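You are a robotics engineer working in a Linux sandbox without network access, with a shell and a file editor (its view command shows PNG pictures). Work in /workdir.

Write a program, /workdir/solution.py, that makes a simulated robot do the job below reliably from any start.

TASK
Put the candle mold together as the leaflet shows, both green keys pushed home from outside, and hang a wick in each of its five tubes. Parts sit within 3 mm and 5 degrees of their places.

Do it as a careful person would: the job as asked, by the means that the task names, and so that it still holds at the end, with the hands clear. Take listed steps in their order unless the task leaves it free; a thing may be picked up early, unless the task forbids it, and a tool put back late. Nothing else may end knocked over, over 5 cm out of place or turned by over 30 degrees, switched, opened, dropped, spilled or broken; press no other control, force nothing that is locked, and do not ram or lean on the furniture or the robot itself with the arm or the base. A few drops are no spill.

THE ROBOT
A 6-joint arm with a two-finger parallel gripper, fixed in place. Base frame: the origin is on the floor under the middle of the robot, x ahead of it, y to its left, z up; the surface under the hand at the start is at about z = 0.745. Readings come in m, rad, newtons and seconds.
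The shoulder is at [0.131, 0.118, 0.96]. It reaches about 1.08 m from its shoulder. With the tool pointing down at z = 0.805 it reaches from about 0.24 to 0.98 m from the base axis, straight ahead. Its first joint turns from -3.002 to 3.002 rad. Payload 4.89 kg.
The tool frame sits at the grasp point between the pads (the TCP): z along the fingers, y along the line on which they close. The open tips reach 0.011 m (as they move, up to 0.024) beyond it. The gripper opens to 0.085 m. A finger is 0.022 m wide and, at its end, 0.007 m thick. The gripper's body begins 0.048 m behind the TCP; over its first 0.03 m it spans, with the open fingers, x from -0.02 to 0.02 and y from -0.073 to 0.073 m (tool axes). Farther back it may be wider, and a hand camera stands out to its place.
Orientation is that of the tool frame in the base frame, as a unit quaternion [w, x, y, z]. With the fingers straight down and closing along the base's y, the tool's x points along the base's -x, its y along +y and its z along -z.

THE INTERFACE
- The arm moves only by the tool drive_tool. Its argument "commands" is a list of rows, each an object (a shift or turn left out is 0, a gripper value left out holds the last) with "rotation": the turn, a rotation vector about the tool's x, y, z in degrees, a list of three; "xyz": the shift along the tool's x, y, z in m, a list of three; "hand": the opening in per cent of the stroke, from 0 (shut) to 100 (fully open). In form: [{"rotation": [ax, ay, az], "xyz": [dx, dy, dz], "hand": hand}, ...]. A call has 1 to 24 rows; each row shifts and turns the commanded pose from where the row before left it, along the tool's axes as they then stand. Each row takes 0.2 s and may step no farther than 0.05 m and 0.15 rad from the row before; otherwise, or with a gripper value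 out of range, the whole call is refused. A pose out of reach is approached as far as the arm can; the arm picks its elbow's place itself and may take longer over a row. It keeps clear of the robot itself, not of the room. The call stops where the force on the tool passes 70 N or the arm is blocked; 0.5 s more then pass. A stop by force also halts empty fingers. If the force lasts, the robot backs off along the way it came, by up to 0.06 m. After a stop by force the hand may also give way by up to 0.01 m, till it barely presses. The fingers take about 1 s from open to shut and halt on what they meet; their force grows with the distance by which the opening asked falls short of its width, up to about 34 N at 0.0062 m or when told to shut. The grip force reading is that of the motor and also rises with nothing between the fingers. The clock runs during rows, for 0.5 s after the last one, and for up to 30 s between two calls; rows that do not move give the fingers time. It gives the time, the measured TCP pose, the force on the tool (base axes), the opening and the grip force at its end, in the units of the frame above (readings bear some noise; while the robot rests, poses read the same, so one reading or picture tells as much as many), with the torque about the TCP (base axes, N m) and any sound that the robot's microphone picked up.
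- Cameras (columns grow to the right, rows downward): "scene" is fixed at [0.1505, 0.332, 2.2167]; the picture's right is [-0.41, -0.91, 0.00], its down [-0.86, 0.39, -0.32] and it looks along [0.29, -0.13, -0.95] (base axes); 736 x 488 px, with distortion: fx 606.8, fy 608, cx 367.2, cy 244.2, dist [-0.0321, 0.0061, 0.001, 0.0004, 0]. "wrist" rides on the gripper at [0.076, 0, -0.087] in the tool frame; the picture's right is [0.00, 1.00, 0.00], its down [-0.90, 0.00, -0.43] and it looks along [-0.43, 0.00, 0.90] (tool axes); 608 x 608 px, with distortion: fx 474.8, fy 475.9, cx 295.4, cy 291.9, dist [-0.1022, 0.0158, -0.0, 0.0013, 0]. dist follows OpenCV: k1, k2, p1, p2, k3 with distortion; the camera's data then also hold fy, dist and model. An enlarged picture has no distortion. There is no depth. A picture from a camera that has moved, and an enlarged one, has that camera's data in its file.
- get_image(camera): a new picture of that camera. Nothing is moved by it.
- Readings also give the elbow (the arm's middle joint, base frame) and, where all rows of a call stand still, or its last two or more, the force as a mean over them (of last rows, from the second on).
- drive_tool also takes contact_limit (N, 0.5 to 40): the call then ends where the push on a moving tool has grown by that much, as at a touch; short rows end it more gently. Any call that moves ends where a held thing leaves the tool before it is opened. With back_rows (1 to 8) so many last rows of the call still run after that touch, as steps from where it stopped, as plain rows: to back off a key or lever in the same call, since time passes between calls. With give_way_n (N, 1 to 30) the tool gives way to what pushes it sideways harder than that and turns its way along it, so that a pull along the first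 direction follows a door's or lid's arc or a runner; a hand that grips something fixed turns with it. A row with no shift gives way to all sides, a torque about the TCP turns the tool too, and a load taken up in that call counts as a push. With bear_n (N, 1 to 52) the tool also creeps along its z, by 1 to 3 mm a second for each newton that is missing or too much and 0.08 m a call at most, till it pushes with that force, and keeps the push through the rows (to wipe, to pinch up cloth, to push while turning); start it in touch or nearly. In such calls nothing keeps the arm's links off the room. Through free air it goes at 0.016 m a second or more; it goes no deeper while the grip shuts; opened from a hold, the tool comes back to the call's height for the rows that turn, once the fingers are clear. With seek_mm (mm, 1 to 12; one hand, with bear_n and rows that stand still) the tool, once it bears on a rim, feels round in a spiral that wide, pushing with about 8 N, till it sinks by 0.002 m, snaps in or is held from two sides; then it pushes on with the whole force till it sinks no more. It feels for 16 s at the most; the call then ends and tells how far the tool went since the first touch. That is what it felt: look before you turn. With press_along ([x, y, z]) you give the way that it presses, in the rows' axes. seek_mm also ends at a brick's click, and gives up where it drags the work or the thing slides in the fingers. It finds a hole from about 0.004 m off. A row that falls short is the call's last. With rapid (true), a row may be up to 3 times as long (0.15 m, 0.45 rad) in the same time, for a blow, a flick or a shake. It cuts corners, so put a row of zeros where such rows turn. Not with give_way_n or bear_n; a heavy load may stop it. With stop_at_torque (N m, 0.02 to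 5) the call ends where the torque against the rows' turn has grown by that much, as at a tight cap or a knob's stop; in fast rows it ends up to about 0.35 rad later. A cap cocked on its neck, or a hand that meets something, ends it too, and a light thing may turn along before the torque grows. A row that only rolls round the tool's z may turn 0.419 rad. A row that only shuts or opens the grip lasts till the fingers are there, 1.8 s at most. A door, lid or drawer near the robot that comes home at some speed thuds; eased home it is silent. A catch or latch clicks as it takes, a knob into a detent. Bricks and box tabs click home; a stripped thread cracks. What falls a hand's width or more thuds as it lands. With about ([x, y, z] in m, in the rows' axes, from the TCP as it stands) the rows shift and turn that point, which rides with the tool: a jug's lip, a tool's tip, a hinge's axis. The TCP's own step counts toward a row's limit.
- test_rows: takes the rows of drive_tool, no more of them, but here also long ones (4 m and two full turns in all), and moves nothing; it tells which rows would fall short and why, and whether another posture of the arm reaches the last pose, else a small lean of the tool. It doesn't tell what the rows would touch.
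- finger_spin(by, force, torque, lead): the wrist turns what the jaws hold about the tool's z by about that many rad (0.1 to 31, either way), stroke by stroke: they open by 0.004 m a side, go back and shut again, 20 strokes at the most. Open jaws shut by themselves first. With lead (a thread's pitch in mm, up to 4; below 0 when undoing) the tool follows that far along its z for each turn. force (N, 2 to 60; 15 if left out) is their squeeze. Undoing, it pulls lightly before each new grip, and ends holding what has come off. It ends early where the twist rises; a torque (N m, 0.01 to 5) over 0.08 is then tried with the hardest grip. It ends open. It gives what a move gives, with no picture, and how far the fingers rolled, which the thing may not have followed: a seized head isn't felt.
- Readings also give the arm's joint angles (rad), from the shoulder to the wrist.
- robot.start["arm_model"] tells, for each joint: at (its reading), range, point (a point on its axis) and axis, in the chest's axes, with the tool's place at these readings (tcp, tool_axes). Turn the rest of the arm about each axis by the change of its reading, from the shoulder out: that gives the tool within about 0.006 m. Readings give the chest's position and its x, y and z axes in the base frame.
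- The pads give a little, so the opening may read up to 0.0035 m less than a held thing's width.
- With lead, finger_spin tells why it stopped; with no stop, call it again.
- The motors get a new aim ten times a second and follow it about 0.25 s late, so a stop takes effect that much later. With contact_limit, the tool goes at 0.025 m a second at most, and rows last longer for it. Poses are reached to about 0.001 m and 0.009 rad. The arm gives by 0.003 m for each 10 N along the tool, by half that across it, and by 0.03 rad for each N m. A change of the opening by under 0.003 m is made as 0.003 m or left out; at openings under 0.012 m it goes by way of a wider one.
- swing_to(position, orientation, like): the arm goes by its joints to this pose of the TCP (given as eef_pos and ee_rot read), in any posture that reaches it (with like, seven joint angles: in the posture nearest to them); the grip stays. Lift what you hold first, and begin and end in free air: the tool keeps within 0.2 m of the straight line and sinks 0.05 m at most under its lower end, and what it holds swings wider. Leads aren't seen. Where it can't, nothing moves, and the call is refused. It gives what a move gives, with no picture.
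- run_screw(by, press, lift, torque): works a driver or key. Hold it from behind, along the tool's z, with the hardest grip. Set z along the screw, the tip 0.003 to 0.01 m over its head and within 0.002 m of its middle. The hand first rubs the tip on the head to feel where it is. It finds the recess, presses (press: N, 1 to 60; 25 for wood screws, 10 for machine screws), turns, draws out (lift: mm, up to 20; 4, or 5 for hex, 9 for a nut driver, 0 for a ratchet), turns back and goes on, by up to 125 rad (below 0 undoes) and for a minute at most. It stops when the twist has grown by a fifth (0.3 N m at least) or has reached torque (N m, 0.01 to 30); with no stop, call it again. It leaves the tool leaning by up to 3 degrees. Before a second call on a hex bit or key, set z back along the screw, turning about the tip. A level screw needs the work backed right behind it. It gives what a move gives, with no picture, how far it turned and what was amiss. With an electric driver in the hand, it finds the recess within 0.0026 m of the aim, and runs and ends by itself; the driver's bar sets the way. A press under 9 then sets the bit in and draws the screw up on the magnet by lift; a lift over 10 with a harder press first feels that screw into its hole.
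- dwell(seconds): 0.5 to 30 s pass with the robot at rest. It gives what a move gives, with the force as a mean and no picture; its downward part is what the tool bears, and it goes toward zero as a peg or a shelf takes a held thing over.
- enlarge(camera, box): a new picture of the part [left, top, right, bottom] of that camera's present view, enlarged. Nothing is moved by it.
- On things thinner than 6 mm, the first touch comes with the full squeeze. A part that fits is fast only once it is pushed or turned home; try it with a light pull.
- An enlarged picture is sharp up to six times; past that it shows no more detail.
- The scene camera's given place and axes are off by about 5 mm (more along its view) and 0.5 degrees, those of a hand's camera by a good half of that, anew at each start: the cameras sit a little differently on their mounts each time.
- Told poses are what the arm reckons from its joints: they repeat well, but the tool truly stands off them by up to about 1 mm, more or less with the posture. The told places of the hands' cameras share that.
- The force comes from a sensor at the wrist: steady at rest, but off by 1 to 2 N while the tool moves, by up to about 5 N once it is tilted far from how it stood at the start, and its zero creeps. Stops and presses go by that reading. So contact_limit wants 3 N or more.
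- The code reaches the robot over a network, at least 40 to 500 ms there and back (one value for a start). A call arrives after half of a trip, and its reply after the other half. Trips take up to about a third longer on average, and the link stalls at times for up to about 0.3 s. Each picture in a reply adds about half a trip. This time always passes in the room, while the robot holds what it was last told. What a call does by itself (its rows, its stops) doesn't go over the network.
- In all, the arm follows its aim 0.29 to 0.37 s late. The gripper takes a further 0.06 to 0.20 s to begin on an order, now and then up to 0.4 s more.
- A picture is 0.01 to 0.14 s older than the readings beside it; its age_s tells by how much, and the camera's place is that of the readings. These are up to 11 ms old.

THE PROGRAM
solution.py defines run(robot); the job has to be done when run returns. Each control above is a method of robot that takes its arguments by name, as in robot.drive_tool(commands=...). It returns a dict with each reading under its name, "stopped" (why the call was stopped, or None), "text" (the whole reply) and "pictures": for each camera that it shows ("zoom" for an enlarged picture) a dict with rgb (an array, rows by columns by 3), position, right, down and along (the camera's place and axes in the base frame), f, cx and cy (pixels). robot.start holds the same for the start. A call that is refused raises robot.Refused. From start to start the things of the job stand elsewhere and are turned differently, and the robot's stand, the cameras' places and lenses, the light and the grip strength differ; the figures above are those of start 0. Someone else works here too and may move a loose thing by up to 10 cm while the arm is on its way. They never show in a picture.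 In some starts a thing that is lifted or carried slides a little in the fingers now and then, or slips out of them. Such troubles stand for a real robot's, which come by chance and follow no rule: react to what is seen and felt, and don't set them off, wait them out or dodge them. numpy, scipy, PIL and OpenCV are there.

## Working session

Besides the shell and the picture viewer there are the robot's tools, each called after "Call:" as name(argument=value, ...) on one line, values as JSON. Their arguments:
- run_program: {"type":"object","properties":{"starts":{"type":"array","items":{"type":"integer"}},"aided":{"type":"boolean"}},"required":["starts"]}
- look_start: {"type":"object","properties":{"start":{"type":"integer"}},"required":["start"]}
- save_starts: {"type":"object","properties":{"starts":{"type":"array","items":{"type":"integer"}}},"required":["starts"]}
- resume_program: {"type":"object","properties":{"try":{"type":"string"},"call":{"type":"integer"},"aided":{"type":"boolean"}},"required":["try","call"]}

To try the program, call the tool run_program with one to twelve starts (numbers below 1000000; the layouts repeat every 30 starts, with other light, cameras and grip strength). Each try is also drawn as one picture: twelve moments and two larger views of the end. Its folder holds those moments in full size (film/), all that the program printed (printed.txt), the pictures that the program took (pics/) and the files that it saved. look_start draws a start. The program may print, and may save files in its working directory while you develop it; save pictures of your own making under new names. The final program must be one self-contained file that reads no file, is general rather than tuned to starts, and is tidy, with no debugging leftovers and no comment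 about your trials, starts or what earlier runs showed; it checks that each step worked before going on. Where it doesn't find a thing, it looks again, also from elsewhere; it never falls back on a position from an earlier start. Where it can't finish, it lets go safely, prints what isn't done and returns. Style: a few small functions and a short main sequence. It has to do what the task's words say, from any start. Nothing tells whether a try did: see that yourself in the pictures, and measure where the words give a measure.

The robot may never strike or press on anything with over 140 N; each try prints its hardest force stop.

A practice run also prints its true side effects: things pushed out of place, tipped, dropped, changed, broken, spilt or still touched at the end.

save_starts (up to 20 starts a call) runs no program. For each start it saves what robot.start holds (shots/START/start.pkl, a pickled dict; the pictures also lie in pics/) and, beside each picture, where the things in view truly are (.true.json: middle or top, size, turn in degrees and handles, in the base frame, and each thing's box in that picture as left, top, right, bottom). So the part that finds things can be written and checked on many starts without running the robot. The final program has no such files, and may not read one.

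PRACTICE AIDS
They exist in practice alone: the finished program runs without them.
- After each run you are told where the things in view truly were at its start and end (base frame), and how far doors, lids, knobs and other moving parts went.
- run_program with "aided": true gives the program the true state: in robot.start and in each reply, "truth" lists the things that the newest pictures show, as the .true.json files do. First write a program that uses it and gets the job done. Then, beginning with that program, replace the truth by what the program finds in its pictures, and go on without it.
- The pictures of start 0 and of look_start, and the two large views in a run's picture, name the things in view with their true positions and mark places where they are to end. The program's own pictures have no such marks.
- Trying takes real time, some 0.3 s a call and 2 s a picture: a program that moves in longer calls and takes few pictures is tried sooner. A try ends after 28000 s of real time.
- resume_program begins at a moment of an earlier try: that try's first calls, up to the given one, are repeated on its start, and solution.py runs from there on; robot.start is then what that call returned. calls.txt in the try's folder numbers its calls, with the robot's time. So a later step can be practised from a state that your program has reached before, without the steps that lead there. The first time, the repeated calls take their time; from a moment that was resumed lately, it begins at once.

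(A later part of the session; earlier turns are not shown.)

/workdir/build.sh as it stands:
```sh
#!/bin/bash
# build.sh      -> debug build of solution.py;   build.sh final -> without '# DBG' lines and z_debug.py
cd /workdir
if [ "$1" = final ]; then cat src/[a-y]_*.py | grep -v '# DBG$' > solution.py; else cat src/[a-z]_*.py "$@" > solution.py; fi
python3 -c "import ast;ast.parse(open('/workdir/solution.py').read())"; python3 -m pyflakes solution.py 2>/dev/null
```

```bash
cd /workdir && grep -n "troubles >" solution.py; cat t6.py; cat rd.py pv.py mkres.py; df -h /workdir | tail -1; du -sh runs
```

```text
1801:            if troubles > 6:
# virtual run: plans all moves on a saved world (dataset start number, or RUN:DUMP) with ideal execution
exec(open('/workdir/rd.py').read())
import types
def world(arg):
    cell=Cell.__new__(Cell)
    if ':' in arg:
        r,n=arg.split(':'); D=state(r,n); W=D['W']; J=Kinematics.__new__(Kinematics); vars(J).update(D['joints'])
        for t,p in zip(W,D['parked']): t.parked=p
    else:
        W=[Thing(k,T,Shape([c*1000],spacing=8) if c is not None else None) for k,T,c in load(f'v/world{arg}.pkl')]; J=Kinematics(load(f'shots/{arg}/start.pkl'))
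    cell.things,cell.held,cell.arm=W,None,types.SimpleNamespace(joints=J); cell.base=cell.every('base')[0]; cell.floor=cell.base.T[2,3]-18*MM
    return cell
def log(*a,level=0): pass
if __name__=='__main__':
  for arg in sys.argv[1:]:
    cell=world(arg); t00=time.time(); out=[]
    for _ in range(45):
        kind=next((k for k in SLOTS if cell.open_slots(k)),None)
        if kind is None: break
        t0=time.time()
        try: p=choose(cell,kind)
        except Trouble as e: out.append('FAIL %s (%.0fs)'%(e,time.time()-t0)); break
        t=p.thing; c,g=best_goal(cell.room(t),p.goals,p.grasp.G,p.grasp.width,6)
        hand=t.T@p.spin@p.grasp.G
        note='%s%s%s %.1f'%(t.kind,'' if t.upright else '~','' if g.slot is not None else '>rack' if g.anchor else '>stand' if g.T[2,2]>0.9 else '>lie',p.cost)
        if angle(hand[:3,2],-UP)>20: note+=' s%.0f'%angle(hand[:3,2],-UP)
        if len(p.way)>1: note+=' w%d'%len(p.way)
        if time.time()-t0>10: note+=' (%.0fs)'%(time.time()-t0)
        out.append(note)
        t.T=shift(z=-g.drop)@g.T; t.parked=True; cell.claim(t)
    print(arg,'%.0fs:'%(time.time()-t00),', '.join(out),flush=True)
# helpers for looking into a run offline
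import glob,json,os,sys
for f in sorted(glob.glob('/workdir/src/[a-z]_*.py')): exec(open(f).read())
np.set_printoptions(precision=2,suppress=True,linewidth=200)
def load(f): return pickle.load(open(f,'rb'))
def rundir(r): return glob.glob(f'/workdir/runs/{r}*')[0]
def state(r,name='survey'):
    D=load(f'{rundir(r)}/{name}.pkl'); W=[]
    for k,T,c,slot in D['things']:
        t=Thing(k,frame(T[:3,3],T[:3,2],T[:3,0]),Shape([c*1000],spacing=8) if c is not None else None); t.slot=slot; W.append(t)
    D['W']=W; return D
def rview(r,n,D,width=None):
    f=picfile(r,n)[:-4]; P=json.load(open(f+'.json')); P['rgb']=cv2.imread(f+'.png')[:,:,::-1]
    v=View(P,D['mount'],D['wood']); v.hand=v.told@inv(LENS)
    if width: v.blinds=[(hand_at(width,True).grown(1.5*MM),v.hand)]
    return v
def draw(view,items,k=1,crop=None,gamma=0.7):
    im=(255*(view.rgb[:,:,::-1]/255.)**gamma).astype(np.uint8); im=cv2.resize(im,None,fx=k,fy=k,interpolation=cv2.INTER_CUBIC)
    for j,(shape,T) in enumerate(items):
        idx=visible_edges(view,shape,T)
        for u in view.project(apply(T,shape.points[idx])):
            u=(u+0.5)*k-0.5; cv2.circle(im,(int(u[0]*16),int(u[1]*16)),12,[(255,255,0),(0,255,0),(255,0,255),(255,0,0)][j%4],-1,cv2.LINE_AA,4)
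    if crop: l,t,r,b=(int(x*k) for x in crop); im=im[t:b,l:r]
    return im
def show(T): return '%s rpy %s'%(np.round(T[:3,3]*1000,1),np.round(Rotation.from_matrix(T[:3,:3]).as_euler('xyz',degrees=True),1))
def tile(ims,cols):
    H=max(i.shape[0] for i in ims);W=max(i.shape[1] for i in ims)
    out=[cv2.copyMakeBorder(i,0,H-i.shape[0],0,W-i.shape[1],0) for i in ims]
    while len(out)>cols and len(out)%cols: out.append(out[0]*0)
    return np.vstack([np.hstack(out[i:i+cols]) for i in range(0,len(out),cols)])

def picfile(r,n):
    d=rundir(r); calls=[int(l.split()[0]) for l in open(d+'/calls.txt') if 'get_image' in l]
    fs=sorted(glob.glob(d+'/pics/*wrist.png'),key=lambda f:int(os.path.basename(f).split('_')[0]))
    m=dict(zip(calls[::-1],fs[::-1])); return m[n] if n in m else m[n-1]
exec(open('/workdir/rd.py').read())
# pv.py run n1 n2 ... [crop=l,t,r,b] [k=scale] -> v/a.png   (n = call number of the get_image)
run=sys.argv[1]; a=dict(x.split('=') for x in sys.argv[2:] if '=' in x); ns=[int(x) for x in sys.argv[2:] if '=' not in x]; ims=[]
for n in ns:
    im=cv2.imread(picfile(run,n)); im=(255*(im/255.)**0.7).astype(np.uint8)
    if 'crop' in a: l,t,r,b=map(int,a['crop'].split(',')); im=im[t:b,l:r]
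    k=float(a.get('k',1)); im=cv2.resize(im,None,fx=k,fy=k,interpolation=cv2.INTER_CUBIC if k>1 else cv2.INTER_AREA)
    cv2.putText(im,str(n),(3,14),0,0.5,(0,255,255),1); ims.append(im)
cv2.imwrite('/workdir/v/a.png',tile(ims,int(a.get('cols',3))))
# mkres.py RUN DUMP [script.py]: builds solution.py so that it goes on from that dump
import sys,glob,pickle,zlib,base64,subprocess,numpy as np
exec(open('/workdir/rd.py').read())
d=rundir(sys.argv[1]); D=load(f'{d}/{sys.argv[2]}.pkl')
if 'joints' not in D:
    st=load('shots/%s/start.pkl'%d.split('start')[-1]); D.update(joints=vars(Kinematics(st)),parked=[False]*len(D['things']),offsets=[np.zeros(6)],aim=None,grip=D['width'],way_back=[],clues=[],call=0)
text=base64.b64encode(zlib.compress(pickle.dumps(D))).decode()
body=open(sys.argv[3]).read() if len(sys.argv)>3 else 'def go(cell):\n    work(cell)\n'
open('v/resume.py','w').write('\n'+body+f'\ndef run(robot):\n    go(restore(robot, "{text}"))\n')
subprocess.run(['./build.sh','v/resume.py']); print(d.split('/')[-1],'call',D['call'])
/dev/vda        252G  1.9G   80G   3% /
328M	runs
```

Call:
run_program(starts=[14,15,16,17,18,21,22,23,24,26,29,6])

```text
start 14: the program ran to its end; ended at 1221 s after 579 calls; force stops 0; side effects: none; picture: runs/016_start14/film.png
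truly, at the start (base frame, m): soapstone mold base middle [0.699, 0.139, 0.754], turned 30.0 degrees; rubber tip cup middle [0.649, 0.41, 0.765], turned -171.0 degrees; tin candle tube middle [0.733, 0.525, 0.81], turned -74.0 degrees; waxed wick middle [0.776, -0.113, 0.82], turned -4.0 degrees; rubber tip cup middle [0.702, 0.45, 0.765], turned 158.0 degrees; tin candle tube middle [0.626, 0.33, 0.81], turned 25.0 degrees; waxed wick middle [0.773, -0.163, 0.82], turned -4.0 degrees; rubber tip cup middle [0.573, 0.395, 0.765], turned 17.0 degrees; tin candle tube middle [0.573, 0.345, 0.81], turned 95.0 degrees; waxed wick middle [0.769, -0.213, 0.82], turned -4.0 degrees; rubber tip cup middle [0.69, 0.399, 0.765], turned -179.0 degrees; tin candle tube middle [0.77, 0.37, 0.814], turned -90.0 degrees; waxed wick middle [0.765, -0.262, 0.82], turned -4.0 degrees; rubber tip cup middle [0.676, 0.346, 0.765], turned -170.0 degrees; tin candle tube middle [0.77, 0.32, 0.814], turned -90.0 degrees; waxed wick middle [0.762, -0.312, 0.82], turned -4.0 degrees
truly, at the end (base frame, m): soapstone mold base middle [0.699, 0.139, 0.754], turned 30.0 degrees; tin candle tube middle [0.732, 0.157, 0.812], turned -56.0 degrees; waxed wick middle [0.636, 0.104, 0.83], turned -60.0 degrees; tin candle tube middle [0.638, 0.104, 0.812], turned 17.0 degrees; waxed wick middle [0.763, 0.174, 0.83], turned -60.0 degrees; tin candle tube middle [0.669, 0.121, 0.812], turned 83.0 degrees; waxed wick middle [0.668, 0.122, 0.83], turned -60.0 degrees; tin candle tube middle [0.7, 0.14, 0.812], turned -135.0 degrees; waxed wick middle [0.699, 0.14, 0.83], turned -60.0 degrees; tin candle tube middle [0.762, 0.175, 0.812], turned -99.0 degrees; waxed wick middle [0.731, 0.156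, 0.83], turned -61.0 degrees; walnut post middle [0.793, 0.193, 0.814], turned 30.0 degrees; green wooden key middle [0.604, 0.086, 0.863], turned -150.0 degrees; walnut post middle [0.605, 0.087, 0.814], turned 30.0 degrees; green wooden key middle [0.795, 0.194, 0.863], turned 29.0 degrees; oak top plank middle [0.7, 0.139, 0.848], turned 30.0 degrees
Setback: the hand was stopped: stopped in row 7: the held thing left the tool; the commanded pose is now the measured one.
Setback: the cup is no longer in the fingers.
Setback: the hand was stopped: stopped in row 8: the held thing left the tool; the commanded pose is now the measured one.
The mold is together and all five wicks hang in it.

start 15: the program ran to its end; ended at 1249 s after 539 calls; force stops 0; side effects: none; picture: runs/016_start15/film.png
truly, at the start (base frame, m): soapstone mold base middle [0.627, 0.069, 0.754], turned 150.0 degrees; rubber tip cup middle [0.478, 0.405, 0.753], turned -3.0 degrees; tin candle tube middle [0.72, 0.47, 0.814], turned -90.0 degrees; waxed wick middle [0.741, -0.175, 0.82], turned -10.0 degrees; rubber tip cup middle [0.498, 0.318, 0.753], turned -10.0 degrees; tin candle tube middle [0.72, 0.42, 0.814], turned -90.0 degrees; waxed wick middle [0.733, -0.224, 0.82], turned -10.0 degrees; rubber tip cup middle [0.551, 0.314, 0.765], turned 156.0 degrees; tin candle tube middle [0.72, 0.37, 0.814], turned -90.0 degrees; waxed wick middle [0.725, -0.273, 0.82], turned -10.0 degrees; rubber tip cup middle [0.501, 0.466, 0.753], turned 98.0 degrees; tin candle tube middle [0.633, 0.275, 0.81], turned 106.0 degrees; waxed wick middle [0.716, -0.323, 0.82], turned -10.0 degrees; rubber tip cup middle [0.674, 0.482, 0.765], turned -57.0 degrees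; tin candle tube middle [0.532, 0.266, 0.81], turned 43.0 degrees; waxed wick middle [0.708, -0.372, 0.82], turned -10.0 degrees
truly, at the end (base frame, m): soapstone mold base middle [0.627, 0.069, 0.754], turned 150.0 degrees; tin candle tube middle [0.627, 0.069, 0.812], turned -112.0 degrees; waxed wick middle [0.564, 0.104, 0.83], turned 60.0 degrees; tin candle tube middle [0.595, 0.086, 0.812], turned -143.0 degrees; waxed wick middle [0.658, 0.051, 0.83], turned 60.0 degrees; tin candle tube middle [0.566, 0.104, 0.812], turned -144.0 degrees; waxed wick middle [0.688, 0.033, 0.83], turned 60.0 degrees; tin candle tube middle [0.658, 0.05, 0.812], turned 68.0 degrees; waxed wick middle [0.596, 0.088, 0.83], turned 59.0 degrees; tin candle tube middle [0.689, 0.032, 0.812], turned 22.0 degrees; waxed wick middle [0.627, 0.069, 0.83], turned 60.0 degrees; walnut post middle [0.532, 0.122, 0.814], turned 150.0 degrees; green wooden key middle [0.531, 0.124, 0.863], turned 150.0 degrees; walnut post middle [0.72, 0.015, 0.814], turned -30.0 degrees; green wooden key middle [0.722, 0.013, 0.863], turned -31.0 degrees; oak top plank middle [0.627, 0.068, 0.848], turned -30.0 degrees
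Setback: the hand was stopped: stopped in row 10: the held thing left the tool; the commanded pose is now the measured one.
Setback: the hand was stopped: stopped in row 14: the held thing left the tool; the commanded pose is now the measured one.
The mold is together and all five wicks hang in it.

start 16: the program ran to its end; ended at 658 s after 262 calls; force stops 0; side effects: none; picture: runs/016_start16/film.png
truly, at the start (base frame, m): soapstone mold base middle [0.602, 0.095, 0.754], turned -25.0 degrees; rubber tip cup middle [0.622, 0.518, 0.765], turned 98.0 degrees; tin candle tube middle [0.684, 0.423, 0.81], turned 58.0 degrees; waxed wick middle [0.723, -0.118, 0.82], turned 2.0 degrees; rubber tip cup middle [0.522, 0.378, 0.765], turned -175.0 degrees; tin candle tube middle [0.597, 0.299, 0.81], turned -35.0 degrees; waxed wick middle [0.725, -0.168, 0.82], turned 2.0 degrees; rubber tip cup middle [0.605, 0.419, 0.765], turned -44.0 degrees; tin candle tube middle [0.67, 0.476, 0.81], turned 132.0 degrees; waxed wick middle [0.726, -0.218, 0.82], turned 2.0 degrees; rubber tip cup middle [0.552, 0.455, 0.765], turned 64.0 degrees; tin candle tube middle [0.72, 0.37, 0.814], turned -90.0 degrees; waxed wick middle [0.727, -0.268, 0.82], turned 2.0 degrees; rubber tip cup middle [0.653, 0.348, 0.765], turned -163.0 degrees; tin candle tube middle [0.542, 0.332, 0.81], turned 46.0 degrees; waxed wick middle [0.729, -0.318, 0.82], turned 2.0 degrees
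truly, at the end (base frame, m): soapstone mold base middle [0.602, 0.095, 0.754], turned -25.0 degrees; rubber tip cup middle [0.569, 0.11, 0.763], turned 5.0 degrees; tin candle tube middle [0.684, 0.423, 0.81], turned 58.0 degrees; waxed wick middle [0.723, -0.118, 0.82], turned 2.0 degrees; rubber tip cup middle [0.635, 0.08, 0.763], turned 77.0 degrees; tin candle tube middle [0.597, 0.299, 0.81], turned -35.0 degrees; waxed wick middle [0.725, -0.168, 0.82], turned 2.0 degrees; rubber tip cup middle [0.668, 0.066, 0.763], turned -47.0 degrees; tin candle tube middle [0.67, 0.476, 0.81], turned 132.0 degrees; waxed wick middle [0.726, -0.218, 0.82], turned 2.0 degrees; rubber tip cup middle [0.602, 0.095, 0.763], turned -177.0 degrees; tin candle tube middle [0.72, 0.37, 0.814], turned -90.0 degrees; waxed wick middle [0.727, -0.268, 0.82], turned 2.0 degrees; tin candle tube middle [0.542, 0.332, 0.81], turned 46.0 degrees; waxed wick middle [0.729, -0.318, 0.82], turned 2.0 degrees; walnut post middle [0.7, 0.051, 0.814], turned -25.0 degrees
Setback: a cup is not where it was.
Setback: no key can be taken.
Setback: no key can be taken.
Setback: no key can be taken.
Setback: no key can be taken.
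Setback: no key can be taken.
Setback: no key can be taken.
Giving up: no key can be taken.
Not in place: 1 x key, 5 x tube, 5 x wick

start 17: the program ran to its end; ended at 1106 s after 491 calls; force stops 0; side effects: none; picture: runs/016_start17/film.png
truly, at the start (base frame, m): soapstone mold base middle [0.587, 0.102, 0.754], turned 36.0 degrees; rubber tip cup middle [0.552, 0.454, 0.765], turned 138.0 degrees; tin candle tube middle [0.565, 0.317, 0.81], turned 168.0 degrees; waxed wick middle [0.712, -0.078, 0.82], turned 4.0 degrees; rubber tip cup middle [0.633, 0.441, 0.765], turned -142.0 degrees; tin candle tube middle [0.72, 0.47, 0.814], turned -90.0 degrees; waxed wick middle [0.715, -0.128, 0.82], turned 4.0 degrees; rubber tip cup middle [0.504, 0.435, 0.753], turned 125.0 degrees; tin candle tube middle [0.663, 0.515, 0.81], turned -51.0 degrees; waxed wick middle [0.718, -0.178, 0.82], turned 4.0 degrees; rubber tip cup middle [0.615, 0.381, 0.765], turned 128.0 degrees; tin candle tube middle [0.667, 0.325, 0.81], turned 41.0 degrees; waxed wick middle [0.722, -0.227, 0.82], turned 4.0 degrees; rubber tip cup middle [0.614, 0.32, 0.765], turned -27.0 degrees; tin candle tube middle [0.72, 0.32, 0.814], turned -90.0 degrees; waxed wick middle [0.725, -0.277, 0.82], turned 4.0 degrees
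truly, at the end (base frame, m): soapstone mold base middle [0.587, 0.102, 0.754], turned 36.0 degrees; tin candle tube middle [0.645, 0.143, 0.812], turned 142.0 degrees; waxed wick middle [0.557, 0.081, 0.83], turned -54.0 degrees; tin candle tube middle [0.586, 0.102, 0.812], turned -106.0 degrees; waxed wick middle [0.616, 0.123, 0.83], turned -54.0 degrees; tin candle tube middle [0.615, 0.124, 0.812], turned -84.0 degrees; waxed wick middle [0.585, 0.103, 0.83], turned -54.0 degrees; tin candle tube middle [0.558, 0.08, 0.812], turned 17.0 degrees; waxed wick middle [0.528, 0.06, 0.83], turned -54.0 degrees; tin candle tube middle [0.528, 0.059, 0.812], turned -106.0 degrees; waxed wick middle [0.644, 0.144, 0.83], turned -54.0 degrees; walnut post middle [0.674, 0.165, 0.814], turned 36.0 degrees; green wooden key middle [0.676, 0.167, 0.863], turned 36.0 degrees; walnut post middle [0.499, 0.038, 0.814], turned 36.0 degrees; green wooden key middle [0.498, 0.037, 0.863], turned -144.0 degrees; oak top plank middle [0.587, 0.102, 0.848], turned 36.0 degrees
Setback: the hand was stopped: stopped in row 9: the held thing left the tool; the commanded pose is now the measured one.
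The mold is together and all five wicks hang in it.

start 18: the program ran to its end; ended at 1111 s after 498 calls; force stops 0; side effects: none; picture: runs/016_start18/film.png
truly, at the start (base frame, m): soapstone mold base middle [0.669, 0.066, 0.754], turned -78.0 degrees; rubber tip cup middle [0.557, 0.462, 0.753], turned 105.0 degrees; tin candle tube middle [0.77, 0.47, 0.814], turned -90.0 degrees; waxed wick middle [0.795, -0.166, 0.82], turned -7.0 degrees; rubber tip cup middle [0.696, 0.446, 0.765], turned -86.0 degrees; tin candle tube middle [0.637, 0.483, 0.81], turned -137.0 degrees; waxed wick middle [0.789, -0.216, 0.82], turned -7.0 degrees; rubber tip cup middle [0.69, 0.37, 0.765], turned -90.0 degrees; tin candle tube middle [0.593, 0.242, 0.81], turned -22.0 degrees; waxed wick middle [0.783, -0.266, 0.82], turned -7.0 degrees; rubber tip cup middle [0.646, 0.361, 0.765], turned -66.0 degrees; tin candle tube middle [0.77, 0.32, 0.814], turned -90.0 degrees; waxed wick middle [0.778, -0.315, 0.82], turned -7.0 degrees; rubber tip cup middle [0.713, 0.312, 0.765], turned -106.0 degrees; tin candle tube middle [0.719, 0.262, 0.81], turned 40.0 degrees; waxed wick middle [0.772, -0.365, 0.82], turned -7.0 degrees
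truly, at the end (base frame, m): soapstone mold base middle [0.669, 0.066, 0.754], turned -78.0 degrees; rubber tip cup middle [0.654, 0.137, 0.763], turned 112.0 degrees; tin candle tube middle [0.77, 0.47, 0.814], turned -90.0 degrees; waxed wick middle [0.795, -0.166, 0.82], turned -7.0 degrees; rubber tip cup middle [0.677, 0.03, 0.763], turned -156.0 degrees; tin candle tube middle [0.637, 0.483, 0.81], turned -137.0 degrees; waxed wick middle [0.789, -0.216, 0.82], turned -7.0 degrees; rubber tip cup middle [0.669, 0.066, 0.763], turned -166.0 degrees; tin candle tube middle [0.593, 0.242, 0.81], turned -22.0 degrees; waxed wick middle [0.783, -0.266, 0.82], turned -7.0 degrees; rubber tip cup middle [0.684, -0.005, 0.763], turned -97.0 degrees; tin candle tube middle [0.77, 0.32, 0.814], turned -90.0 degrees; waxed wick middle [0.778, -0.315, 0.82], turned -7.0 degrees; rubber tip cup middle [0.662, 0.101, 0.763], turned -105.0 degrees; tin candle tube middle [0.719, 0.262, 0.81], turned 40.0 degrees; waxed wick middle [0.772, -0.365, 0.82], turned -7.0 degrees
Setback: the fingers met something on their way to the key.
Setback: the key cannot be set down as it sits in the fingers.
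Setback: the key cannot be set down as it sits in the fingers.
Setback: the key does not go in.
Setback: the key does not go in.
Setback: no key can be taken.
Setback: no key can be taken.
Giving up: no key can be taken.
Not in place: 1 x key, 5 x tube, 5 x wick

start 21: the program ran to its end; ended at 1198 s after 501 calls; force stops 0; side effects: none; picture: runs/016_start21/film.png
truly, at the start (base frame, m): soapstone mold base middle [0.62, 0.007, 0.754], turned -22.0 degrees; rubber tip cup middle [0.49, 0.344, 0.753], turned 106.0 degrees; tin candle tube middle [0.72, 0.42, 0.814], turned -90.0 degrees; waxed wick middle [0.714, -0.195, 0.82], turned 2.0 degrees; rubber tip cup middle [0.626, 0.419, 0.765], turned -25.0 degrees; tin candle tube middle [0.72, 0.37, 0.814], turned -90.0 degrees; waxed wick middle [0.715, -0.245, 0.82], turned 2.0 degrees; rubber tip cup middle [0.598, 0.316, 0.765], turned 3.0 degrees; tin candle tube middle [0.72, 0.32, 0.814], turned -90.0 degrees; waxed wick middle [0.717, -0.295, 0.82], turned 2.0 degrees; rubber tip cup middle [0.502, 0.283, 0.753], turned 67.0 degrees; tin candle tube middle [0.663, 0.268, 0.81], turned 166.0 degrees; waxed wick middle [0.718, -0.345, 0.82], turned 2.0 degrees; rubber tip cup middle [0.615, 0.196, 0.765], turned -67.0 degrees; tin candle tube middle [0.562, 0.212, 0.81], turned -36.0 degrees; waxed wick middle [0.72, -0.395, 0.82], turned 2.0 degrees
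truly, at the end (base frame, m): soapstone mold base middle [0.62, 0.007, 0.754], turned -22.0 degrees; tin candle tube middle [0.554, 0.034, 0.812], turned -103.0 degrees; waxed wick middle [0.621, 0.007, 0.83], turned 68.0 degrees; tin candle tube middle [0.621, 0.007, 0.812], turned -150.0 degrees; waxed wick middle [0.588, 0.022, 0.83], turned 68.0 degrees; tin candle tube middle [0.588, 0.021, 0.812], turned -105.0 degrees; waxed wick middle [0.555, 0.035, 0.83], turned 68.0 degrees; tin candle tube middle [0.654, -0.008, 0.812], turned 133.0 degrees; waxed wick middle [0.687, -0.019, 0.83], turned 68.0 degrees; tin candle tube middle [0.687, -0.02, 0.812], turned -59.0 degrees; waxed wick middle [0.654, -0.006, 0.83], turned 68.0 degrees; walnut post middle [0.72, -0.033, 0.814], turned 158.0 degrees; green wooden key middle [0.722, -0.034, 0.863], turned -22.0 degrees; walnut post middle [0.52, 0.047, 0.814], turned -22.0 degrees; green wooden key middle [0.518, 0.048, 0.863], turned 158.0 degrees; oak top plank middle [0.621, 0.007, 0.848], turned -22.0 degrees
Setback: a cup is not where it was.
The mold is together and all five wicks hang in it.

start 22: the program ran to its end; ended at 3273 s after 1344 calls; force stops 0; side effects: candle post on the floor; candle key on the floor; candle plank on the floor; picture: runs/016_start22/film.png
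truly, at the start (base frame, m): soapstone mold base middle [0.725, -0.014, 0.754], turned 15.0 degrees; rubber tip cup middle [0.716, 0.419, 0.765], turned 149.0 degrees; tin candle tube middle [0.78, 0.377, 0.81], turned -176.0 degrees; waxed wick middle [0.806, -0.171, 0.82], turned 5.0 degrees; rubber tip cup middle [0.74, 0.37, 0.765], turned -90.0 degrees; tin candle tube middle [0.761, 0.259, 0.81], turned 177.0 degrees; waxed wick middle [0.811, -0.221, 0.82], turned 5.0 degrees; rubber tip cup middle [0.691, 0.32, 0.765], turned 47.0 degrees; tin candle tube middle [0.82, 0.32, 0.814], turned -90.0 degrees; waxed wick middle [0.815, -0.27, 0.82], turned 5.0 degrees; rubber tip cup middle [0.577, 0.396, 0.753], turned -167.0 degrees; tin candle tube middle [0.82, 0.27, 0.814], turned -90.0 degrees; waxed wick middle [0.82, -0.32, 0.82], turned 5.0 degrees; rubber tip cup middle [0.766, 0.302, 0.765], turned -179.0 degrees; tin candle tube middle [0.656, 0.229, 0.81], turned 73.0 degrees; waxed wick middle [0.824, -0.37, 0.82], turned 5.0 degrees
truly, at the end (base frame, m): soapstone mold base middle [0.726, -0.014, 0.754], turned 15.0 degrees; rubber tip cup middle [0.691, -0.023, 0.763], turned 144.0 degrees; tin candle tube middle [0.78, 0.377, 0.81], turned -176.0 degrees; waxed wick middle [0.806, -0.171, 0.82], turned 5.0 degrees; rubber tip cup middle [0.725, -0.014, 0.763], turned 80.0 degrees; tin candle tube middle [0.818, 0.219, 0.814], turned -145.0 degrees; waxed wick middle [0.811, -0.221, 0.82], turned 5.0 degrees; rubber tip cup middle [0.76, -0.005, 0.763], turned 116.0 degrees; tin candle tube middle [0.82, 0.32, 0.814], turned -90.0 degrees; waxed wick middle [0.815, -0.27, 0.82], turned 5.0 degrees; rubber tip cup middle [0.656, -0.033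, 0.763], turned 90.0 degrees; tin candle tube middle [0.82, 0.27, 0.814], turned -90.0 degrees; waxed wick middle [0.82, -0.32, 0.82], turned 5.0 degrees; rubber tip cup middle [0.796, 0.005, 0.763], turned 167.0 degrees; tin candle tube middle [0.656, 0.229, 0.81], turned 73.0 degrees; waxed wick middle [0.824, -0.37, 0.82], turned 5.0 degrees
Setback: the key cannot be set down as it sits in the fingers.
Setback: a key is not where it was.
Setback: a key is not where it was.
Setback: no key can be taken.
Setback: no key can be taken.
Setback: no key can be taken.
Setback: no key can be taken.
Giving up: no key can be taken.
Not in place: 2 x key, 5 x tube, 5 x wick

start 23: the program ran to its end; ended at 1211 s after 512 calls; force stops 0; side effects: none; picture: runs/016_start23/film.png
truly, at the start (base frame, m): soapstone mold base middle [0.668, 0.072, 0.754], turned -27.0 degrees; rubber tip cup middle [0.69, 0.47, 0.765], turned -90.0 degrees; tin candle tube middle [0.647, 0.305, 0.81], turned -4.0 degrees; waxed wick middle [0.77, -0.1, 0.82], turned 3.0 degrees; rubber tip cup middle [0.69, 0.42, 0.765], turned -90.0 degrees; tin candle tube middle [0.77, 0.42, 0.814], turned -90.0 degrees; waxed wick middle [0.772, -0.15, 0.82], turned 3.0 degrees; rubber tip cup middle [0.623, 0.402, 0.765], turned -42.0 degrees; tin candle tube middle [0.77, 0.37, 0.814], turned -90.0 degrees; waxed wick middle [0.774, -0.199, 0.82], turned 3.0 degrees; rubber tip cup middle [0.544, 0.424, 0.753], turned -134.0 degrees; tin candle tube middle [0.59, 0.484, 0.81], turned 103.0 degrees; waxed wick middle [0.776, -0.249, 0.82], turned 3.0 degrees; rubber tip cup middle [0.621, 0.248, 0.765], turned -10.0 degrees; tin candle tube middle [0.673, 0.261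, 0.81], turned 81.0 degrees; waxed wick middle [0.779, -0.299, 0.82], turned 3.0 degrees
truly, at the end (base frame, m): soapstone mold base middle [0.668, 0.072, 0.754], turned -27.0 degrees; tin candle tube middle [0.7, 0.056, 0.812], turned 25.0 degrees; waxed wick middle [0.7, 0.056, 0.83], turned 63.0 degrees; tin candle tube middle [0.637, 0.088, 0.812], turned -111.0 degrees; waxed wick middle [0.669, 0.071, 0.83], turned 63.0 degrees; tin candle tube middle [0.668, 0.07, 0.812], turned -146.0 degrees; waxed wick middle [0.605, 0.105, 0.83], turned 63.0 degrees; tin candle tube middle [0.733, 0.039, 0.812], turned 71.0 degrees; waxed wick middle [0.733, 0.039, 0.83], turned 63.0 degrees; tin candle tube middle [0.605, 0.105, 0.812], turned 70.0 degrees; waxed wick middle [0.637, 0.089, 0.83], turned 63.0 degrees; walnut post middle [0.764, 0.022, 0.814], turned -27.0 degrees; green wooden key middle [0.571, 0.121, 0.863], turned 153.0 degrees; walnut post middle [0.572, 0.121, 0.814], turned -27.0 degrees; green wooden key middle [0.765, 0.021, 0.863], turned -27.0 degrees; oak top plank middle [0.669, 0.072, 0.848], turned -27.0 degrees
Setback: the hand was stopped: stopped in row 13: the held thing left the tool; the commanded pose is now the measured one.
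Setback: the hand was stopped: stopped in row 5: the held thing left the tool; the commanded pose is now the measured one.
The mold is together and all five wicks hang in it.

start 24: the program ran to its end; ended at 1172 s after 487 calls; force stops 0; side effects: none; picture: runs/016_start24/film.png
truly, at the start (base frame, m): soapstone mold base middle [0.687, 0.106, 0.754], turned 107.0 degrees; rubber tip cup middle [0.58, 0.361, 0.765], turned -44.0 degrees; tin candle tube middle [0.775, 0.521, 0.814], turned -89.0 degrees; waxed wick middle [0.77, -0.1, 0.82], turned 0.0 degrees; rubber tip cup middle [0.577, 0.485, 0.765], turned 165.0 degrees; tin candle tube middle [0.721, 0.314, 0.81], turned -136.0 degrees; waxed wick middle [0.77, -0.15, 0.82], turned 0.0 degrees; rubber tip cup middle [0.655, 0.519, 0.765], turned -25.0 degrees; tin candle tube middle [0.582, 0.528, 0.81], turned 179.0 degrees; waxed wick middle [0.77, -0.2, 0.82], turned 0.0 degrees; rubber tip cup middle [0.631, 0.383, 0.765], turned 144.0 degrees; tin candle tube middle [0.701, 0.521, 0.81], turned 104.0 degrees; waxed wick middle [0.77, -0.25, 0.82], turned 0.0 degrees; rubber tip cup middle [0.652, 0.307, 0.765], turned 58.0 degrees; tin candle tube middle [0.777, 0.321, 0.814], turned -89.0 degrees; waxed wick middle [0.77, -0.3, 0.82], turned 0.0 degrees
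truly, at the end (base frame, m): soapstone mold base middle [0.687, 0.106, 0.754], turned 107.0 degrees; tin candle tube middle [0.665, 0.174, 0.812], turned -38.0 degrees; waxed wick middle [0.707, 0.038, 0.83], turned 17.0 degrees; tin candle tube middle [0.697, 0.073, 0.812], turned 158.0 degrees; waxed wick middle [0.677, 0.141, 0.83], turned 17.0 degrees; rubber tip cup middle [0.676, 0.14, 0.763], turned -88.0 degrees; tin candle tube middle [0.708, 0.038, 0.812], turned 100.0 degrees; waxed wick middle [0.665, 0.175, 0.83], turned 17.0 degrees; tin candle tube middle [0.686, 0.106, 0.812], turned 24.0 degrees; waxed wick middle [0.698, 0.072, 0.83], turned 17.0 degrees; tin candle tube middle [0.676, 0.141, 0.812], turned -156.0 degrees; waxed wick middle [0.686, 0.106, 0.83], turned 17.0 degrees; walnut post middle [0.719, 0.003, 0.814], turned 107.0 degrees; green wooden key middle [0.655, 0.211, 0.863], turned 107.0 degrees; walnut post middle [0.655, 0.21, 0.814], turned 107.0 degrees; green wooden key middle [0.719, 0.002, 0.863], turned -73.0 degrees
Setback: the hand was stopped: stopped in row 4: the held thing left the tool; the commanded pose is now the measured one.
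The mold is together and all five wicks hang in it.

start 26: the program ran to its end; ended at 986 s after 394 calls; force stops 0; side effects: none; picture: runs/016_start26/film.png
truly, at the start (base frame, m): soapstone mold base middle [0.643, -0.121, 0.754], turned -32.0 degrees; rubber tip cup middle [0.58, 0.19, 0.765], turned -139.0 degrees; tin candle tube middle [0.66, 0.326, 0.81], turned -58.0 degrees; waxed wick middle [0.727, -0.297, 0.82], turned 0.0 degrees; rubber tip cup middle [0.633, 0.165, 0.765], turned -35.0 degrees; tin candle tube middle [0.62, 0.107, 0.81], turned -146.0 degrees; waxed wick middle [0.727, -0.347, 0.82], turned 0.0 degrees; rubber tip cup middle [0.517, 0.247, 0.765], turned 172.0 degrees; tin candle tube middle [0.717, 0.272, 0.814], turned -164.0 degrees; waxed wick middle [0.727, -0.397, 0.82], turned 0.0 degrees; rubber tip cup middle [0.465, 0.197, 0.753], turned -7.0 degrees; tin candle tube middle [0.718, 0.171, 0.814], turned -88.0 degrees; waxed wick middle [0.727, -0.447, 0.82], turned 0.0 degrees; rubber tip cup middle [0.526, 0.1, 0.765], turned 119.0 degrees; tin candle tube middle [0.672, 0.108, 0.81], turned 175.0 degrees; waxed wick middle [0.728, -0.497, 0.82], turned 0.0 degrees
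truly, at the end (base frame, m): soapstone mold base middle [0.643, -0.121, 0.754], turned -32.0 degrees; tin candle tube middle [0.66, 0.326, 0.81], turned -58.0 degrees; waxed wick middle [0.727, -0.297, 0.82], turned 0.0 degrees; rubber tip cup middle [0.582, -0.082, 0.763], turned -175.0 degrees; tin candle tube middle [0.62, 0.107, 0.81], turned -146.0 degrees; waxed wick middle [0.727, -0.347, 0.82], turned 0.0 degrees; tin candle tube middle [0.717, 0.272, 0.814], turned -163.0 degrees; waxed wick middle [0.727, -0.397, 0.82], turned 0.0 degrees; rubber tip cup middle [0.704, -0.159, 0.763], turned -53.0 degrees; tin candle tube middle [0.718, 0.171, 0.814], turned -88.0 degrees; waxed wick middle [0.727, -0.447, 0.82], turned 0.0 degrees; rubber tip cup middle [0.612, -0.101, 0.763], turned 91.0 degrees; tin candle tube middle [0.672, 0.108, 0.81], turned 175.0 degrees; waxed wick middle [0.728, -0.497, 0.82], turned 0.0 degrees; walnut post middle [0.734, -0.179, 0.814], turned -32.0 degrees; walnut post middle [0.551, -0.064, 0.814], turned -32.0 degrees
Setback: the post does not go in.
Setback: a key is not where it was.
Setback: the hand was stopped: stopped in row 12: the held thing left the tool; the commanded pose is now the measured one.
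Setback: the hand was stopped: stopped in row 16: the held thing left the tool; the commanded pose is now the measured one.
Setback: no key can be taken.
Setback: no key can be taken.
Setback: no key can be taken.
Giving up: no key can be taken.
Not in place: 1 x key, 5 x tube, 5 x wick

start 29: the program ran to its end; ended at 1212 s after 493 calls; force stops 0; side effects: none; picture: runs/016_start29/film.png
truly, at the start (base frame, m): soapstone mold base middle [0.725, 0.147, 0.754], turned 41.0 degrees; rubber tip cup middle [0.74, 0.57, 0.765], turned -90.0 degrees; tin candle tube middle [0.725, 0.35, 0.81], turned -70.0 degrees; waxed wick middle [0.82, -0.05, 0.82], turned 0.0 degrees; rubber tip cup middle [0.6, 0.494, 0.753], turned 123.0 degrees; tin candle tube middle [0.82, 0.52, 0.814], turned -90.0 degrees; waxed wick middle [0.82, -0.1, 0.82], turned 0.0 degrees; rubber tip cup middle [0.561, 0.433, 0.753], turned 152.0 degrees; tin candle tube middle [0.776, 0.468, 0.81], turned -176.0 degrees; waxed wick middle [0.82, -0.15, 0.82], turned 0.0 degrees; rubber tip cup middle [0.706, 0.529, 0.765], turned -157.0 degrees; tin candle tube middle [0.82, 0.42, 0.814], turned -90.0 degrees; waxed wick middle [0.82, -0.2, 0.82], turned 0.0 degrees; rubber tip cup middle [0.621, 0.345, 0.765], turned -29.0 degrees; tin candle tube middle [0.82, 0.37, 0.814], turned -90.0 degrees; waxed wick middle [0.82, -0.25, 0.82], turned 0.0 degrees
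truly, at the end (base frame, m): soapstone mold base middle [0.725, 0.147, 0.754], turned 41.0 degrees; tin candle tube middle [0.671, 0.1, 0.812], turned -86.0 degrees; waxed wick middle [0.67, 0.1, 0.83], turned -49.0 degrees; tin candle tube middle [0.78, 0.194, 0.812], turned -86.0 degrees; waxed wick middle [0.779, 0.194, 0.83], turned -49.0 degrees; tin candle tube middle [0.698, 0.123, 0.812], turned -175.0 degrees; waxed wick middle [0.751, 0.172, 0.83], turned -49.0 degrees; tin candle tube middle [0.753, 0.171, 0.812], turned -101.0 degrees; waxed wick middle [0.697, 0.124, 0.83], turned -49.0 degrees; tin candle tube middle [0.725, 0.147, 0.812], turned -137.0 degrees; waxed wick middle [0.724, 0.148, 0.83], turned -49.0 degrees; walnut post middle [0.644, 0.076, 0.814], turned -139.0 degrees; green wooden key middle [0.808, 0.219, 0.863], turned 41.0 degrees; walnut post middle [0.806, 0.218, 0.814], turned 41.0 degrees; green wooden key middle [0.642, 0.075, 0.863], turned -139.0 degrees; oak top plank middle [0.726, 0.147, 0.848], turned 41.0 degrees
Setback: the hand was stopped: stopped in row 5: the held thing left the tool; the commanded pose is now the measured one.
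The mold is together and all five wicks hang in it.

start 6: the program ran to its end; ended at 1156 s after 471 calls; force stops 0; side effects: none; picture: runs/016_start6/film.png
truly, at the start (base frame, m): soapstone mold base middle [0.645, 0.082, 0.754], turned 157.0 degrees; rubber tip cup middle [0.627, 0.476, 0.765], turned -85.0 degrees; tin candle tube middle [0.675, 0.502, 0.81], turned 95.0 degrees; waxed wick middle [0.709, -0.093, 0.82], turned 6.0 degrees; rubber tip cup middle [0.529, 0.448, 0.765], turned 166.0 degrees; tin candle tube middle [0.722, 0.461, 0.814], turned -94.0 degrees; waxed wick middle [0.714, -0.143, 0.82], turned 6.0 degrees; rubber tip cup middle [0.464, 0.384, 0.753], turned -36.0 degrees; tin candle tube middle [0.675, 0.408, 0.81], turned -136.0 degrees; waxed wick middle [0.719, -0.192, 0.82], turned 6.0 degrees; rubber tip cup middle [0.583, 0.453, 0.765], turned 5.0 degrees; tin candle tube middle [0.55, 0.322, 0.81], turned -115.0 degrees; waxed wick middle [0.724, -0.242, 0.82], turned 6.0 degrees; rubber tip cup middle [0.661, 0.288, 0.765], turned -112.0 degrees; tin candle tube middle [0.711, 0.311, 0.814], turned -94.0 degrees; waxed wick middle [0.729, -0.292, 0.82], turned 6.0 degrees
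truly, at the end (base frame, m): soapstone mold base middle [0.645, 0.082, 0.754], turned 157.0 degrees; tin candle tube middle [0.612, 0.096, 0.812], turned 74.0 degrees; waxed wick middle [0.579, 0.111, 0.83], turned 67.0 degrees; tin candle tube middle [0.678, 0.069, 0.812], turned -115.0 degrees; waxed wick middle [0.712, 0.055, 0.83], turned 67.0 degrees; tin candle tube middle [0.646, 0.082, 0.812], turned -122.0 degrees; waxed wick middle [0.678, 0.07, 0.83], turned 67.0 degrees; tin candle tube middle [0.711, 0.054, 0.812], turned -135.0 degrees; waxed wick middle [0.612, 0.097, 0.83], turned 67.0 degrees; tin candle tube middle [0.579, 0.11, 0.812], turned -118.0 degrees; waxed wick middle [0.645, 0.083, 0.83], turned 67.0 degrees; walnut post middle [0.744, 0.039, 0.814], turned -23.0 degrees; green wooden key middle [0.544, 0.125, 0.863], turned 157.0 degrees; walnut post middle [0.546, 0.124, 0.814], turned -23.0 degrees; green wooden key middle [0.746, 0.038, 0.863], turned -23.0 degrees; oak top plank middle [0.645, 0.082, 0.848], turned -23.0 degrees
The mold is together and all five wicks hang in it.
```

```bash
cd /workdir; ls runs/016_start22 | head -80; grep -v "^    \|^  track\|^  anchor\|^  held\|tactic" runs/016_start22/log.txt | cut -c1-200 | head -150
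```

```text
calls.txt
end.pkl
film
film.png
log.txt
pics
printed.txt
s037.pkl
s057.pkl
s076.pkl
s097.pkl
s1039.pkl
s1114.pkl
s116.pkl
s1190.pkl
s1267.pkl
s135.pkl
s154.pkl
s158.pkl
s177.pkl
s196.pkl
s200.pkl
s223.pkl
s227.pkl
s246.pkl
s263.pkl
s354.pkl
s452.pkl
s537.pkl
s632.pkl
s727.pkl
s811.pkl
s887.pkl
s964.pkl
solution.py
trouble0.pkl
trouble1.pkl
trouble2.pkl
trouble3.pkl
trouble4.pkl
trouble5.pkl
trouble6.pkl
locate base 0 0.98 True [4s #2]
mount [-3.9  2.9  0.6] base [726.4 -13.9 763.5] support 0.91 [31s #14]
locate tube tray 0 0.78 True [43s #19]
locate wick tray 0 0.76 True [72s #29]
  found tube [657, 229, 810] tilt 0 slot None [93s #37]
  found tube [762, 259, 810] tilt 0 slot None [93s #37]
  found tube [781, 377, 811] tilt 0 slot None [93s #37]
  found tube [821, 270, 814] tilt 0 slot None [93s #37]
  found tube [821, 320, 814] tilt 0 slot None [93s #37]
  found post [636, 356, 820] tilt 0 slot None [100s #37]
  found cup [577, 397, 753] tilt 0 slot None [126s #37]
  found cup [767, 303, 765] tilt 0 slot None [126s #37]
  found cup [717, 420, 765] tilt 0 slot None [126s #37]
  found cup [741, 371, 765] tilt 0 slot None [126s #37]
  found cup [692, 321, 766] tilt 0 slot None [126s #37]
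  found key [641, 299, 766] tilt 0 slot None [134s #37]
  found plate [736, -277, 772] tilt 0 slot None [146s #37]
  found post [553, -415, 755] tilt 90 slot None [157s #37]
  found key [674, -313, 766] tilt 0 slot None [163s #37]
  found wick [821, -320, 820] tilt 0 slot None [204s #37]
  found wick [811, -220, 821] tilt 0 slot None [204s #37]
  found wick [807, -170, 820] tilt 0 slot None [204s #37]
  found wick [825, -369, 820] tilt 0 slot None [204s #37]
  found wick [816, -270, 820] tilt 0 slot None [204s #37]
plan cup [577, 397, 753] tilt 0 slot None cost 0.16 tip [ 0.   0.  10.3] slant 0 way 1 [210s #37]
  gripped 22.4 of 25.0
  home: short by -2.9 F [ 0.  -0.4  2.5] 
  set down cup [657, -33, 763] tilt 0 slot None [-72.    0.4  -8. ] 0.0 deg [265s #56]
plan cup [717, 420, 765] tilt 0 slot None cost 0.06 tip [ 0.   0.  10.3] slant 0 way 1 [270s #57]
  gripped 21.6 of 25.0
  home: short by -2.8 F [ 0.3 -0.4 -0.3] stopped
  set down cup [692, -23, 763] tilt 0 slot None [-36.2   0.6  -8. ] 0.0 deg [317s #75]
plan cup [741, 371, 765] tilt 0 slot None cost 0.43 tip [-3.7  0.  11.1] slant 15 way 1 [331s #76]
  gripped 22.4 of 25.0
  home: short by -0.4 F [ 0.2 -1.3 -0.7] 
  set down cup [726, -14, 763] tilt 0 slot None [-0.7  0.3 -8. ] 0.0 deg [388s #96]
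plan cup [692, 321, 766] tilt 0 slot None cost 0.20 tip [ 3.   0.  10.3] slant 0 way 1 [394s #97]
  gripped 22.1 of 25.0
  home: short by -2.9 F [-0.9 -0.4  3.3] 
  set down cup [761, -5, 763] tilt 0 slot None [35.6 -0.2 -8. ] 0.0 deg [443s #115]
plan tube [762, 259, 810] tilt 0 slot None cost 0.27 tip [ 0.   0.  95.5] slant 0 way 1 [476s #116]
  gripped 24.7 of 27.0
  home: short by -0.8 F [-0.3 -0.6 -1. ] 
  set down tube [821, 220, 814] tilt 0 slot None [153.  201.3  -2. ] 0.0 deg [535s #135]
plan cup [767, 303, 765] tilt 0 slot None cost 0.37 tip [-0.4  0.  11.8] slant 15 way 1 [541s #135]
  gripped 22.4 of 25.0
  home: short by -0.4 F [-0.3  0.1 -1.9] 
  set down cup [797, 5, 763] tilt 0 slot None [72.7  0.  -8. ] 0.0 deg [587s #153]
  inspect cup 0 [1.18, 1.2]
  inspect cup 1 [1.07, 1.27]
  inspect cup 2 [1.15, 1.12]
  inspect cup 3 [1.16, 1.11]
  inspect cup 4 [1.15, 1.02]
plan post [636, 356, 820] tilt 0 slot None cost -0.02 tip [ 0.  0. 57.] slant 0 way 1 [600s #158]
  gripped 35.9 of 36.0
  home: short by -0.2 F [-0.4  0.  -1.1] stopped
  set down post [831, 15, 814] tilt 0 slot None [108.1   0.3   0. ] 0.3 deg [657s #176]
plan post [553, -415, 755] tilt 90 slot None cost 1.31 tip [-0.   0.  63.8] slant 45 way 1 [659s #177]
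  gripped 35.9 of 36.0
  home: short by -3.2 F [ 0.3 -1.6  3. ] 
  set down post [623, -42, 814] tilt 0 slot None [-107.7   -0.     0. ] 0.4 deg [722s #195]
  inspect cup 0 [1.1, 1.21]
  inspect cup 1 [1.05, 1.22]
  inspect cup 2 [1.05, 1.05]
  inspect cup 3 [1.11, 1.07]
  inspect cup 4 [1.12, 1.13]
  inspect post 1 [1.37, 1.25]
  inspect post 0 [1.4, 1.34]
plan plate [736, -277, 772] tilt 0 slot None cost 1.33 tip [  0.    1.2 -10.6] slant 12 way 1 [741s #200]
  gripped 56.7 of 57.2
  home: short by -0.0 F [1.3 0.1 0.2] stopped
  set down plate [727, -14, 848] tilt 0 slot None [ 0.2  0.2 90. ] 0.0 deg [831s #222]
  inspect cup 0 [1.16]
  inspect cup 1 [1.11]
  inspect cup 2 [1.21]
  inspect cup 3 [1.12]
  inspect cup 4 [1.18]
  inspect post 1 [1.31]
  inspect post 0 [1.36]
  inspect plate 0 [1.43, 1.26]
plan key [674, -313, 766] tilt 0 slot None cost 0.37 tip [-13.7   0.    3.5] slant 0 way 1 [850s #227]
  gripped 14.0 of 14.0
  touch 0.3
  home: short by -2.8 F [1.8 0.1 1.4] 
  set down key [834, 15, 863] tilt 0 slot None [116.6  -0.6  90. ] 0.6 deg [911s #246]
plan key [834, 15, 863] tilt 0 slot None cost 0.29 tip [-13.7   0.    3.5] slant 0 way 1 [920s #246]
  gripped 14.0 of 14.0
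locate base 0 0.41 False [964s #259]
locate base 0 0.45 True [971s #261]
locate base -22 0.77 True [982s #263]
TROUBLE the key cannot be set down as it sits in the fingers [982s #263]
search [0.5 0.1 0.8] {'key': 1} [1020s #270]
search [0.7 0.3 0.8] {'key': 1} [1036s #278]
search [ 0.7 -0.3  0.8] {'key': 1} [1053s #286]
search [ 0.7 -0.   0.8] {'key': 1} [1071s #294]
search [ 0.4 -0.   0.8] {'key': 1} [1089s #302]
search [0.4 0.2 0.8] {'key': 1} [1107s #311]
search [ 0.4 -0.2  0.8] {'key': 1} [1124s #319]
search [ 0.8 -0.   0.8] {'key': 1} [1143s #328]
search [0.7 0.4 0.8] {'key': 1} [1166s #337]
search [ 0.7 -0.4  0.8] {'key': 1} [1182s #345]
search [0.7 0.3 0.8] {'key': 1} [1198s #354]
search [ 0.7 -0.3  0.8] {'key': 1} [1215s #363]
search [ 0.7 -0.   0.8] {'key': 1} [1233s #371]
search [ 0.4 -0.   0.8] {'key': 1} [1249s #379]
search [0.4 0.2 0.8] {'key': 1} [1266s #388]
search [ 0.4 -0.2  0.8] {'key': 1} [1283s #397]
search [ 0.8 -0.   0.8] {'key': 1} [1304s #406]
search [0.7 0.4 0.8] {'key': 1} [1326s #415]
search [ 0.7 -0.4  0.8] {'key': 1} [1346s #423]
plan key [641, 299, 766] tilt 0 slot None cost 0.78 tip [-12.7   0.    6.7] slant 15 way 1 [1374s #432]
  gripped 14.0 of 14.0
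  touch -5.7
  home: short by -2.5 F [-2.1  0.  -1.8] 
TROUBLE a key is not where it was [1441s #452]
search [ 0.6 -0.   0.8] {'key': 2} [1443s #453]
  found key [570, -88, 752] tilt 90 slot None [1466s #461]
search [0.7 0.3 0.8] {'key': 1} [1466s #461]
search [ 0.7 -0.3  0.8] {'key': 1} [1486s #469]
search [ 0.7 -0.   0.8] {'key': 1} [1501s #477]
search [ 0.4 -0.   0.8] {'key': 1} [1520s #485]
search [0.4 0.2 0.8] {'key': 1} [1539s #494]
search [ 0.4 -0.2  0.8] {'key': 1} [1558s #502]
search [ 0.8 -0.   0.8] {'key': 1} [1575s #511]
search [0.7 0.4 0.8] {'key': 1} [1595s #520]
search [ 0.7 -0.4  0.8] {'key': 1} [1616s #528]
search [0.7 0.3 0.8] {'key': 1} [1636s #537]
search [ 0.7 -0.3  0.8] {'key': 1} [1657s #546]
search [ 0.7 -0.   0.8] {'key': 1} [1676s #554]
search [ 0.4 -0.   0.8] {'key': 1} [1694s #562]
search [0.4 0.2 0.8] {'key': 1} [1712s #571]
search [ 0.4 -0.2  0.8] {'key': 1} [1731s #579]
search [ 0.8 -0.   0.8] {'key': 1} [1752s #587]
search [0.7 0.4 0.8] {'key': 1} [1776s #596]
search [ 0.7 -0.4  0.8] {'key': 1} [1795s #604]
plan key [570, -88, 752] tilt 90 slot None cost 1.37 tip [-6.2  3.5 11. ] slant 45 way 1 [1837s #613]
  gripped 13.3 of 12.4
  home: short by -3.3 F [ 1.2 -0.3  1.1] stopped
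  set down key [503, 117, 755] tilt 0 slot None [-180.5  189.6  -18. ] 0.8 deg [1905s #631]
search [0.7 0.3 0.8] {'key': 1} [1907s #632]
search [ 0.7 -0.3  0.8] {'key': 1} [1922s #640]
search [ 0.7 -0.   0.8] {'key': 1} [1937s #648]
search [ 0.4 -0.   0.8] {'key': 1} [1952s #656]
search [0.4 0.2 0.8] {'key': 1} [1967s #665]
search [ 0.4 -0.2  0.8] {'key': 1} [1981s #673]
search [ 0.8 -0.   0.8] {'key': 1} [1996s #681]
search [0.7 0.4 0.8] {'key': 1} [2014s #690]
search [ 0.7 -0.4  0.8] {'key': 1} [2029s #698]
plan key [503, 117, 755] tilt 0 slot None cost 0.32 tip [-13.7   0.    3.5] slant 0 way 1 [2048s #707]
  gripped 14.0 of 14.0
```

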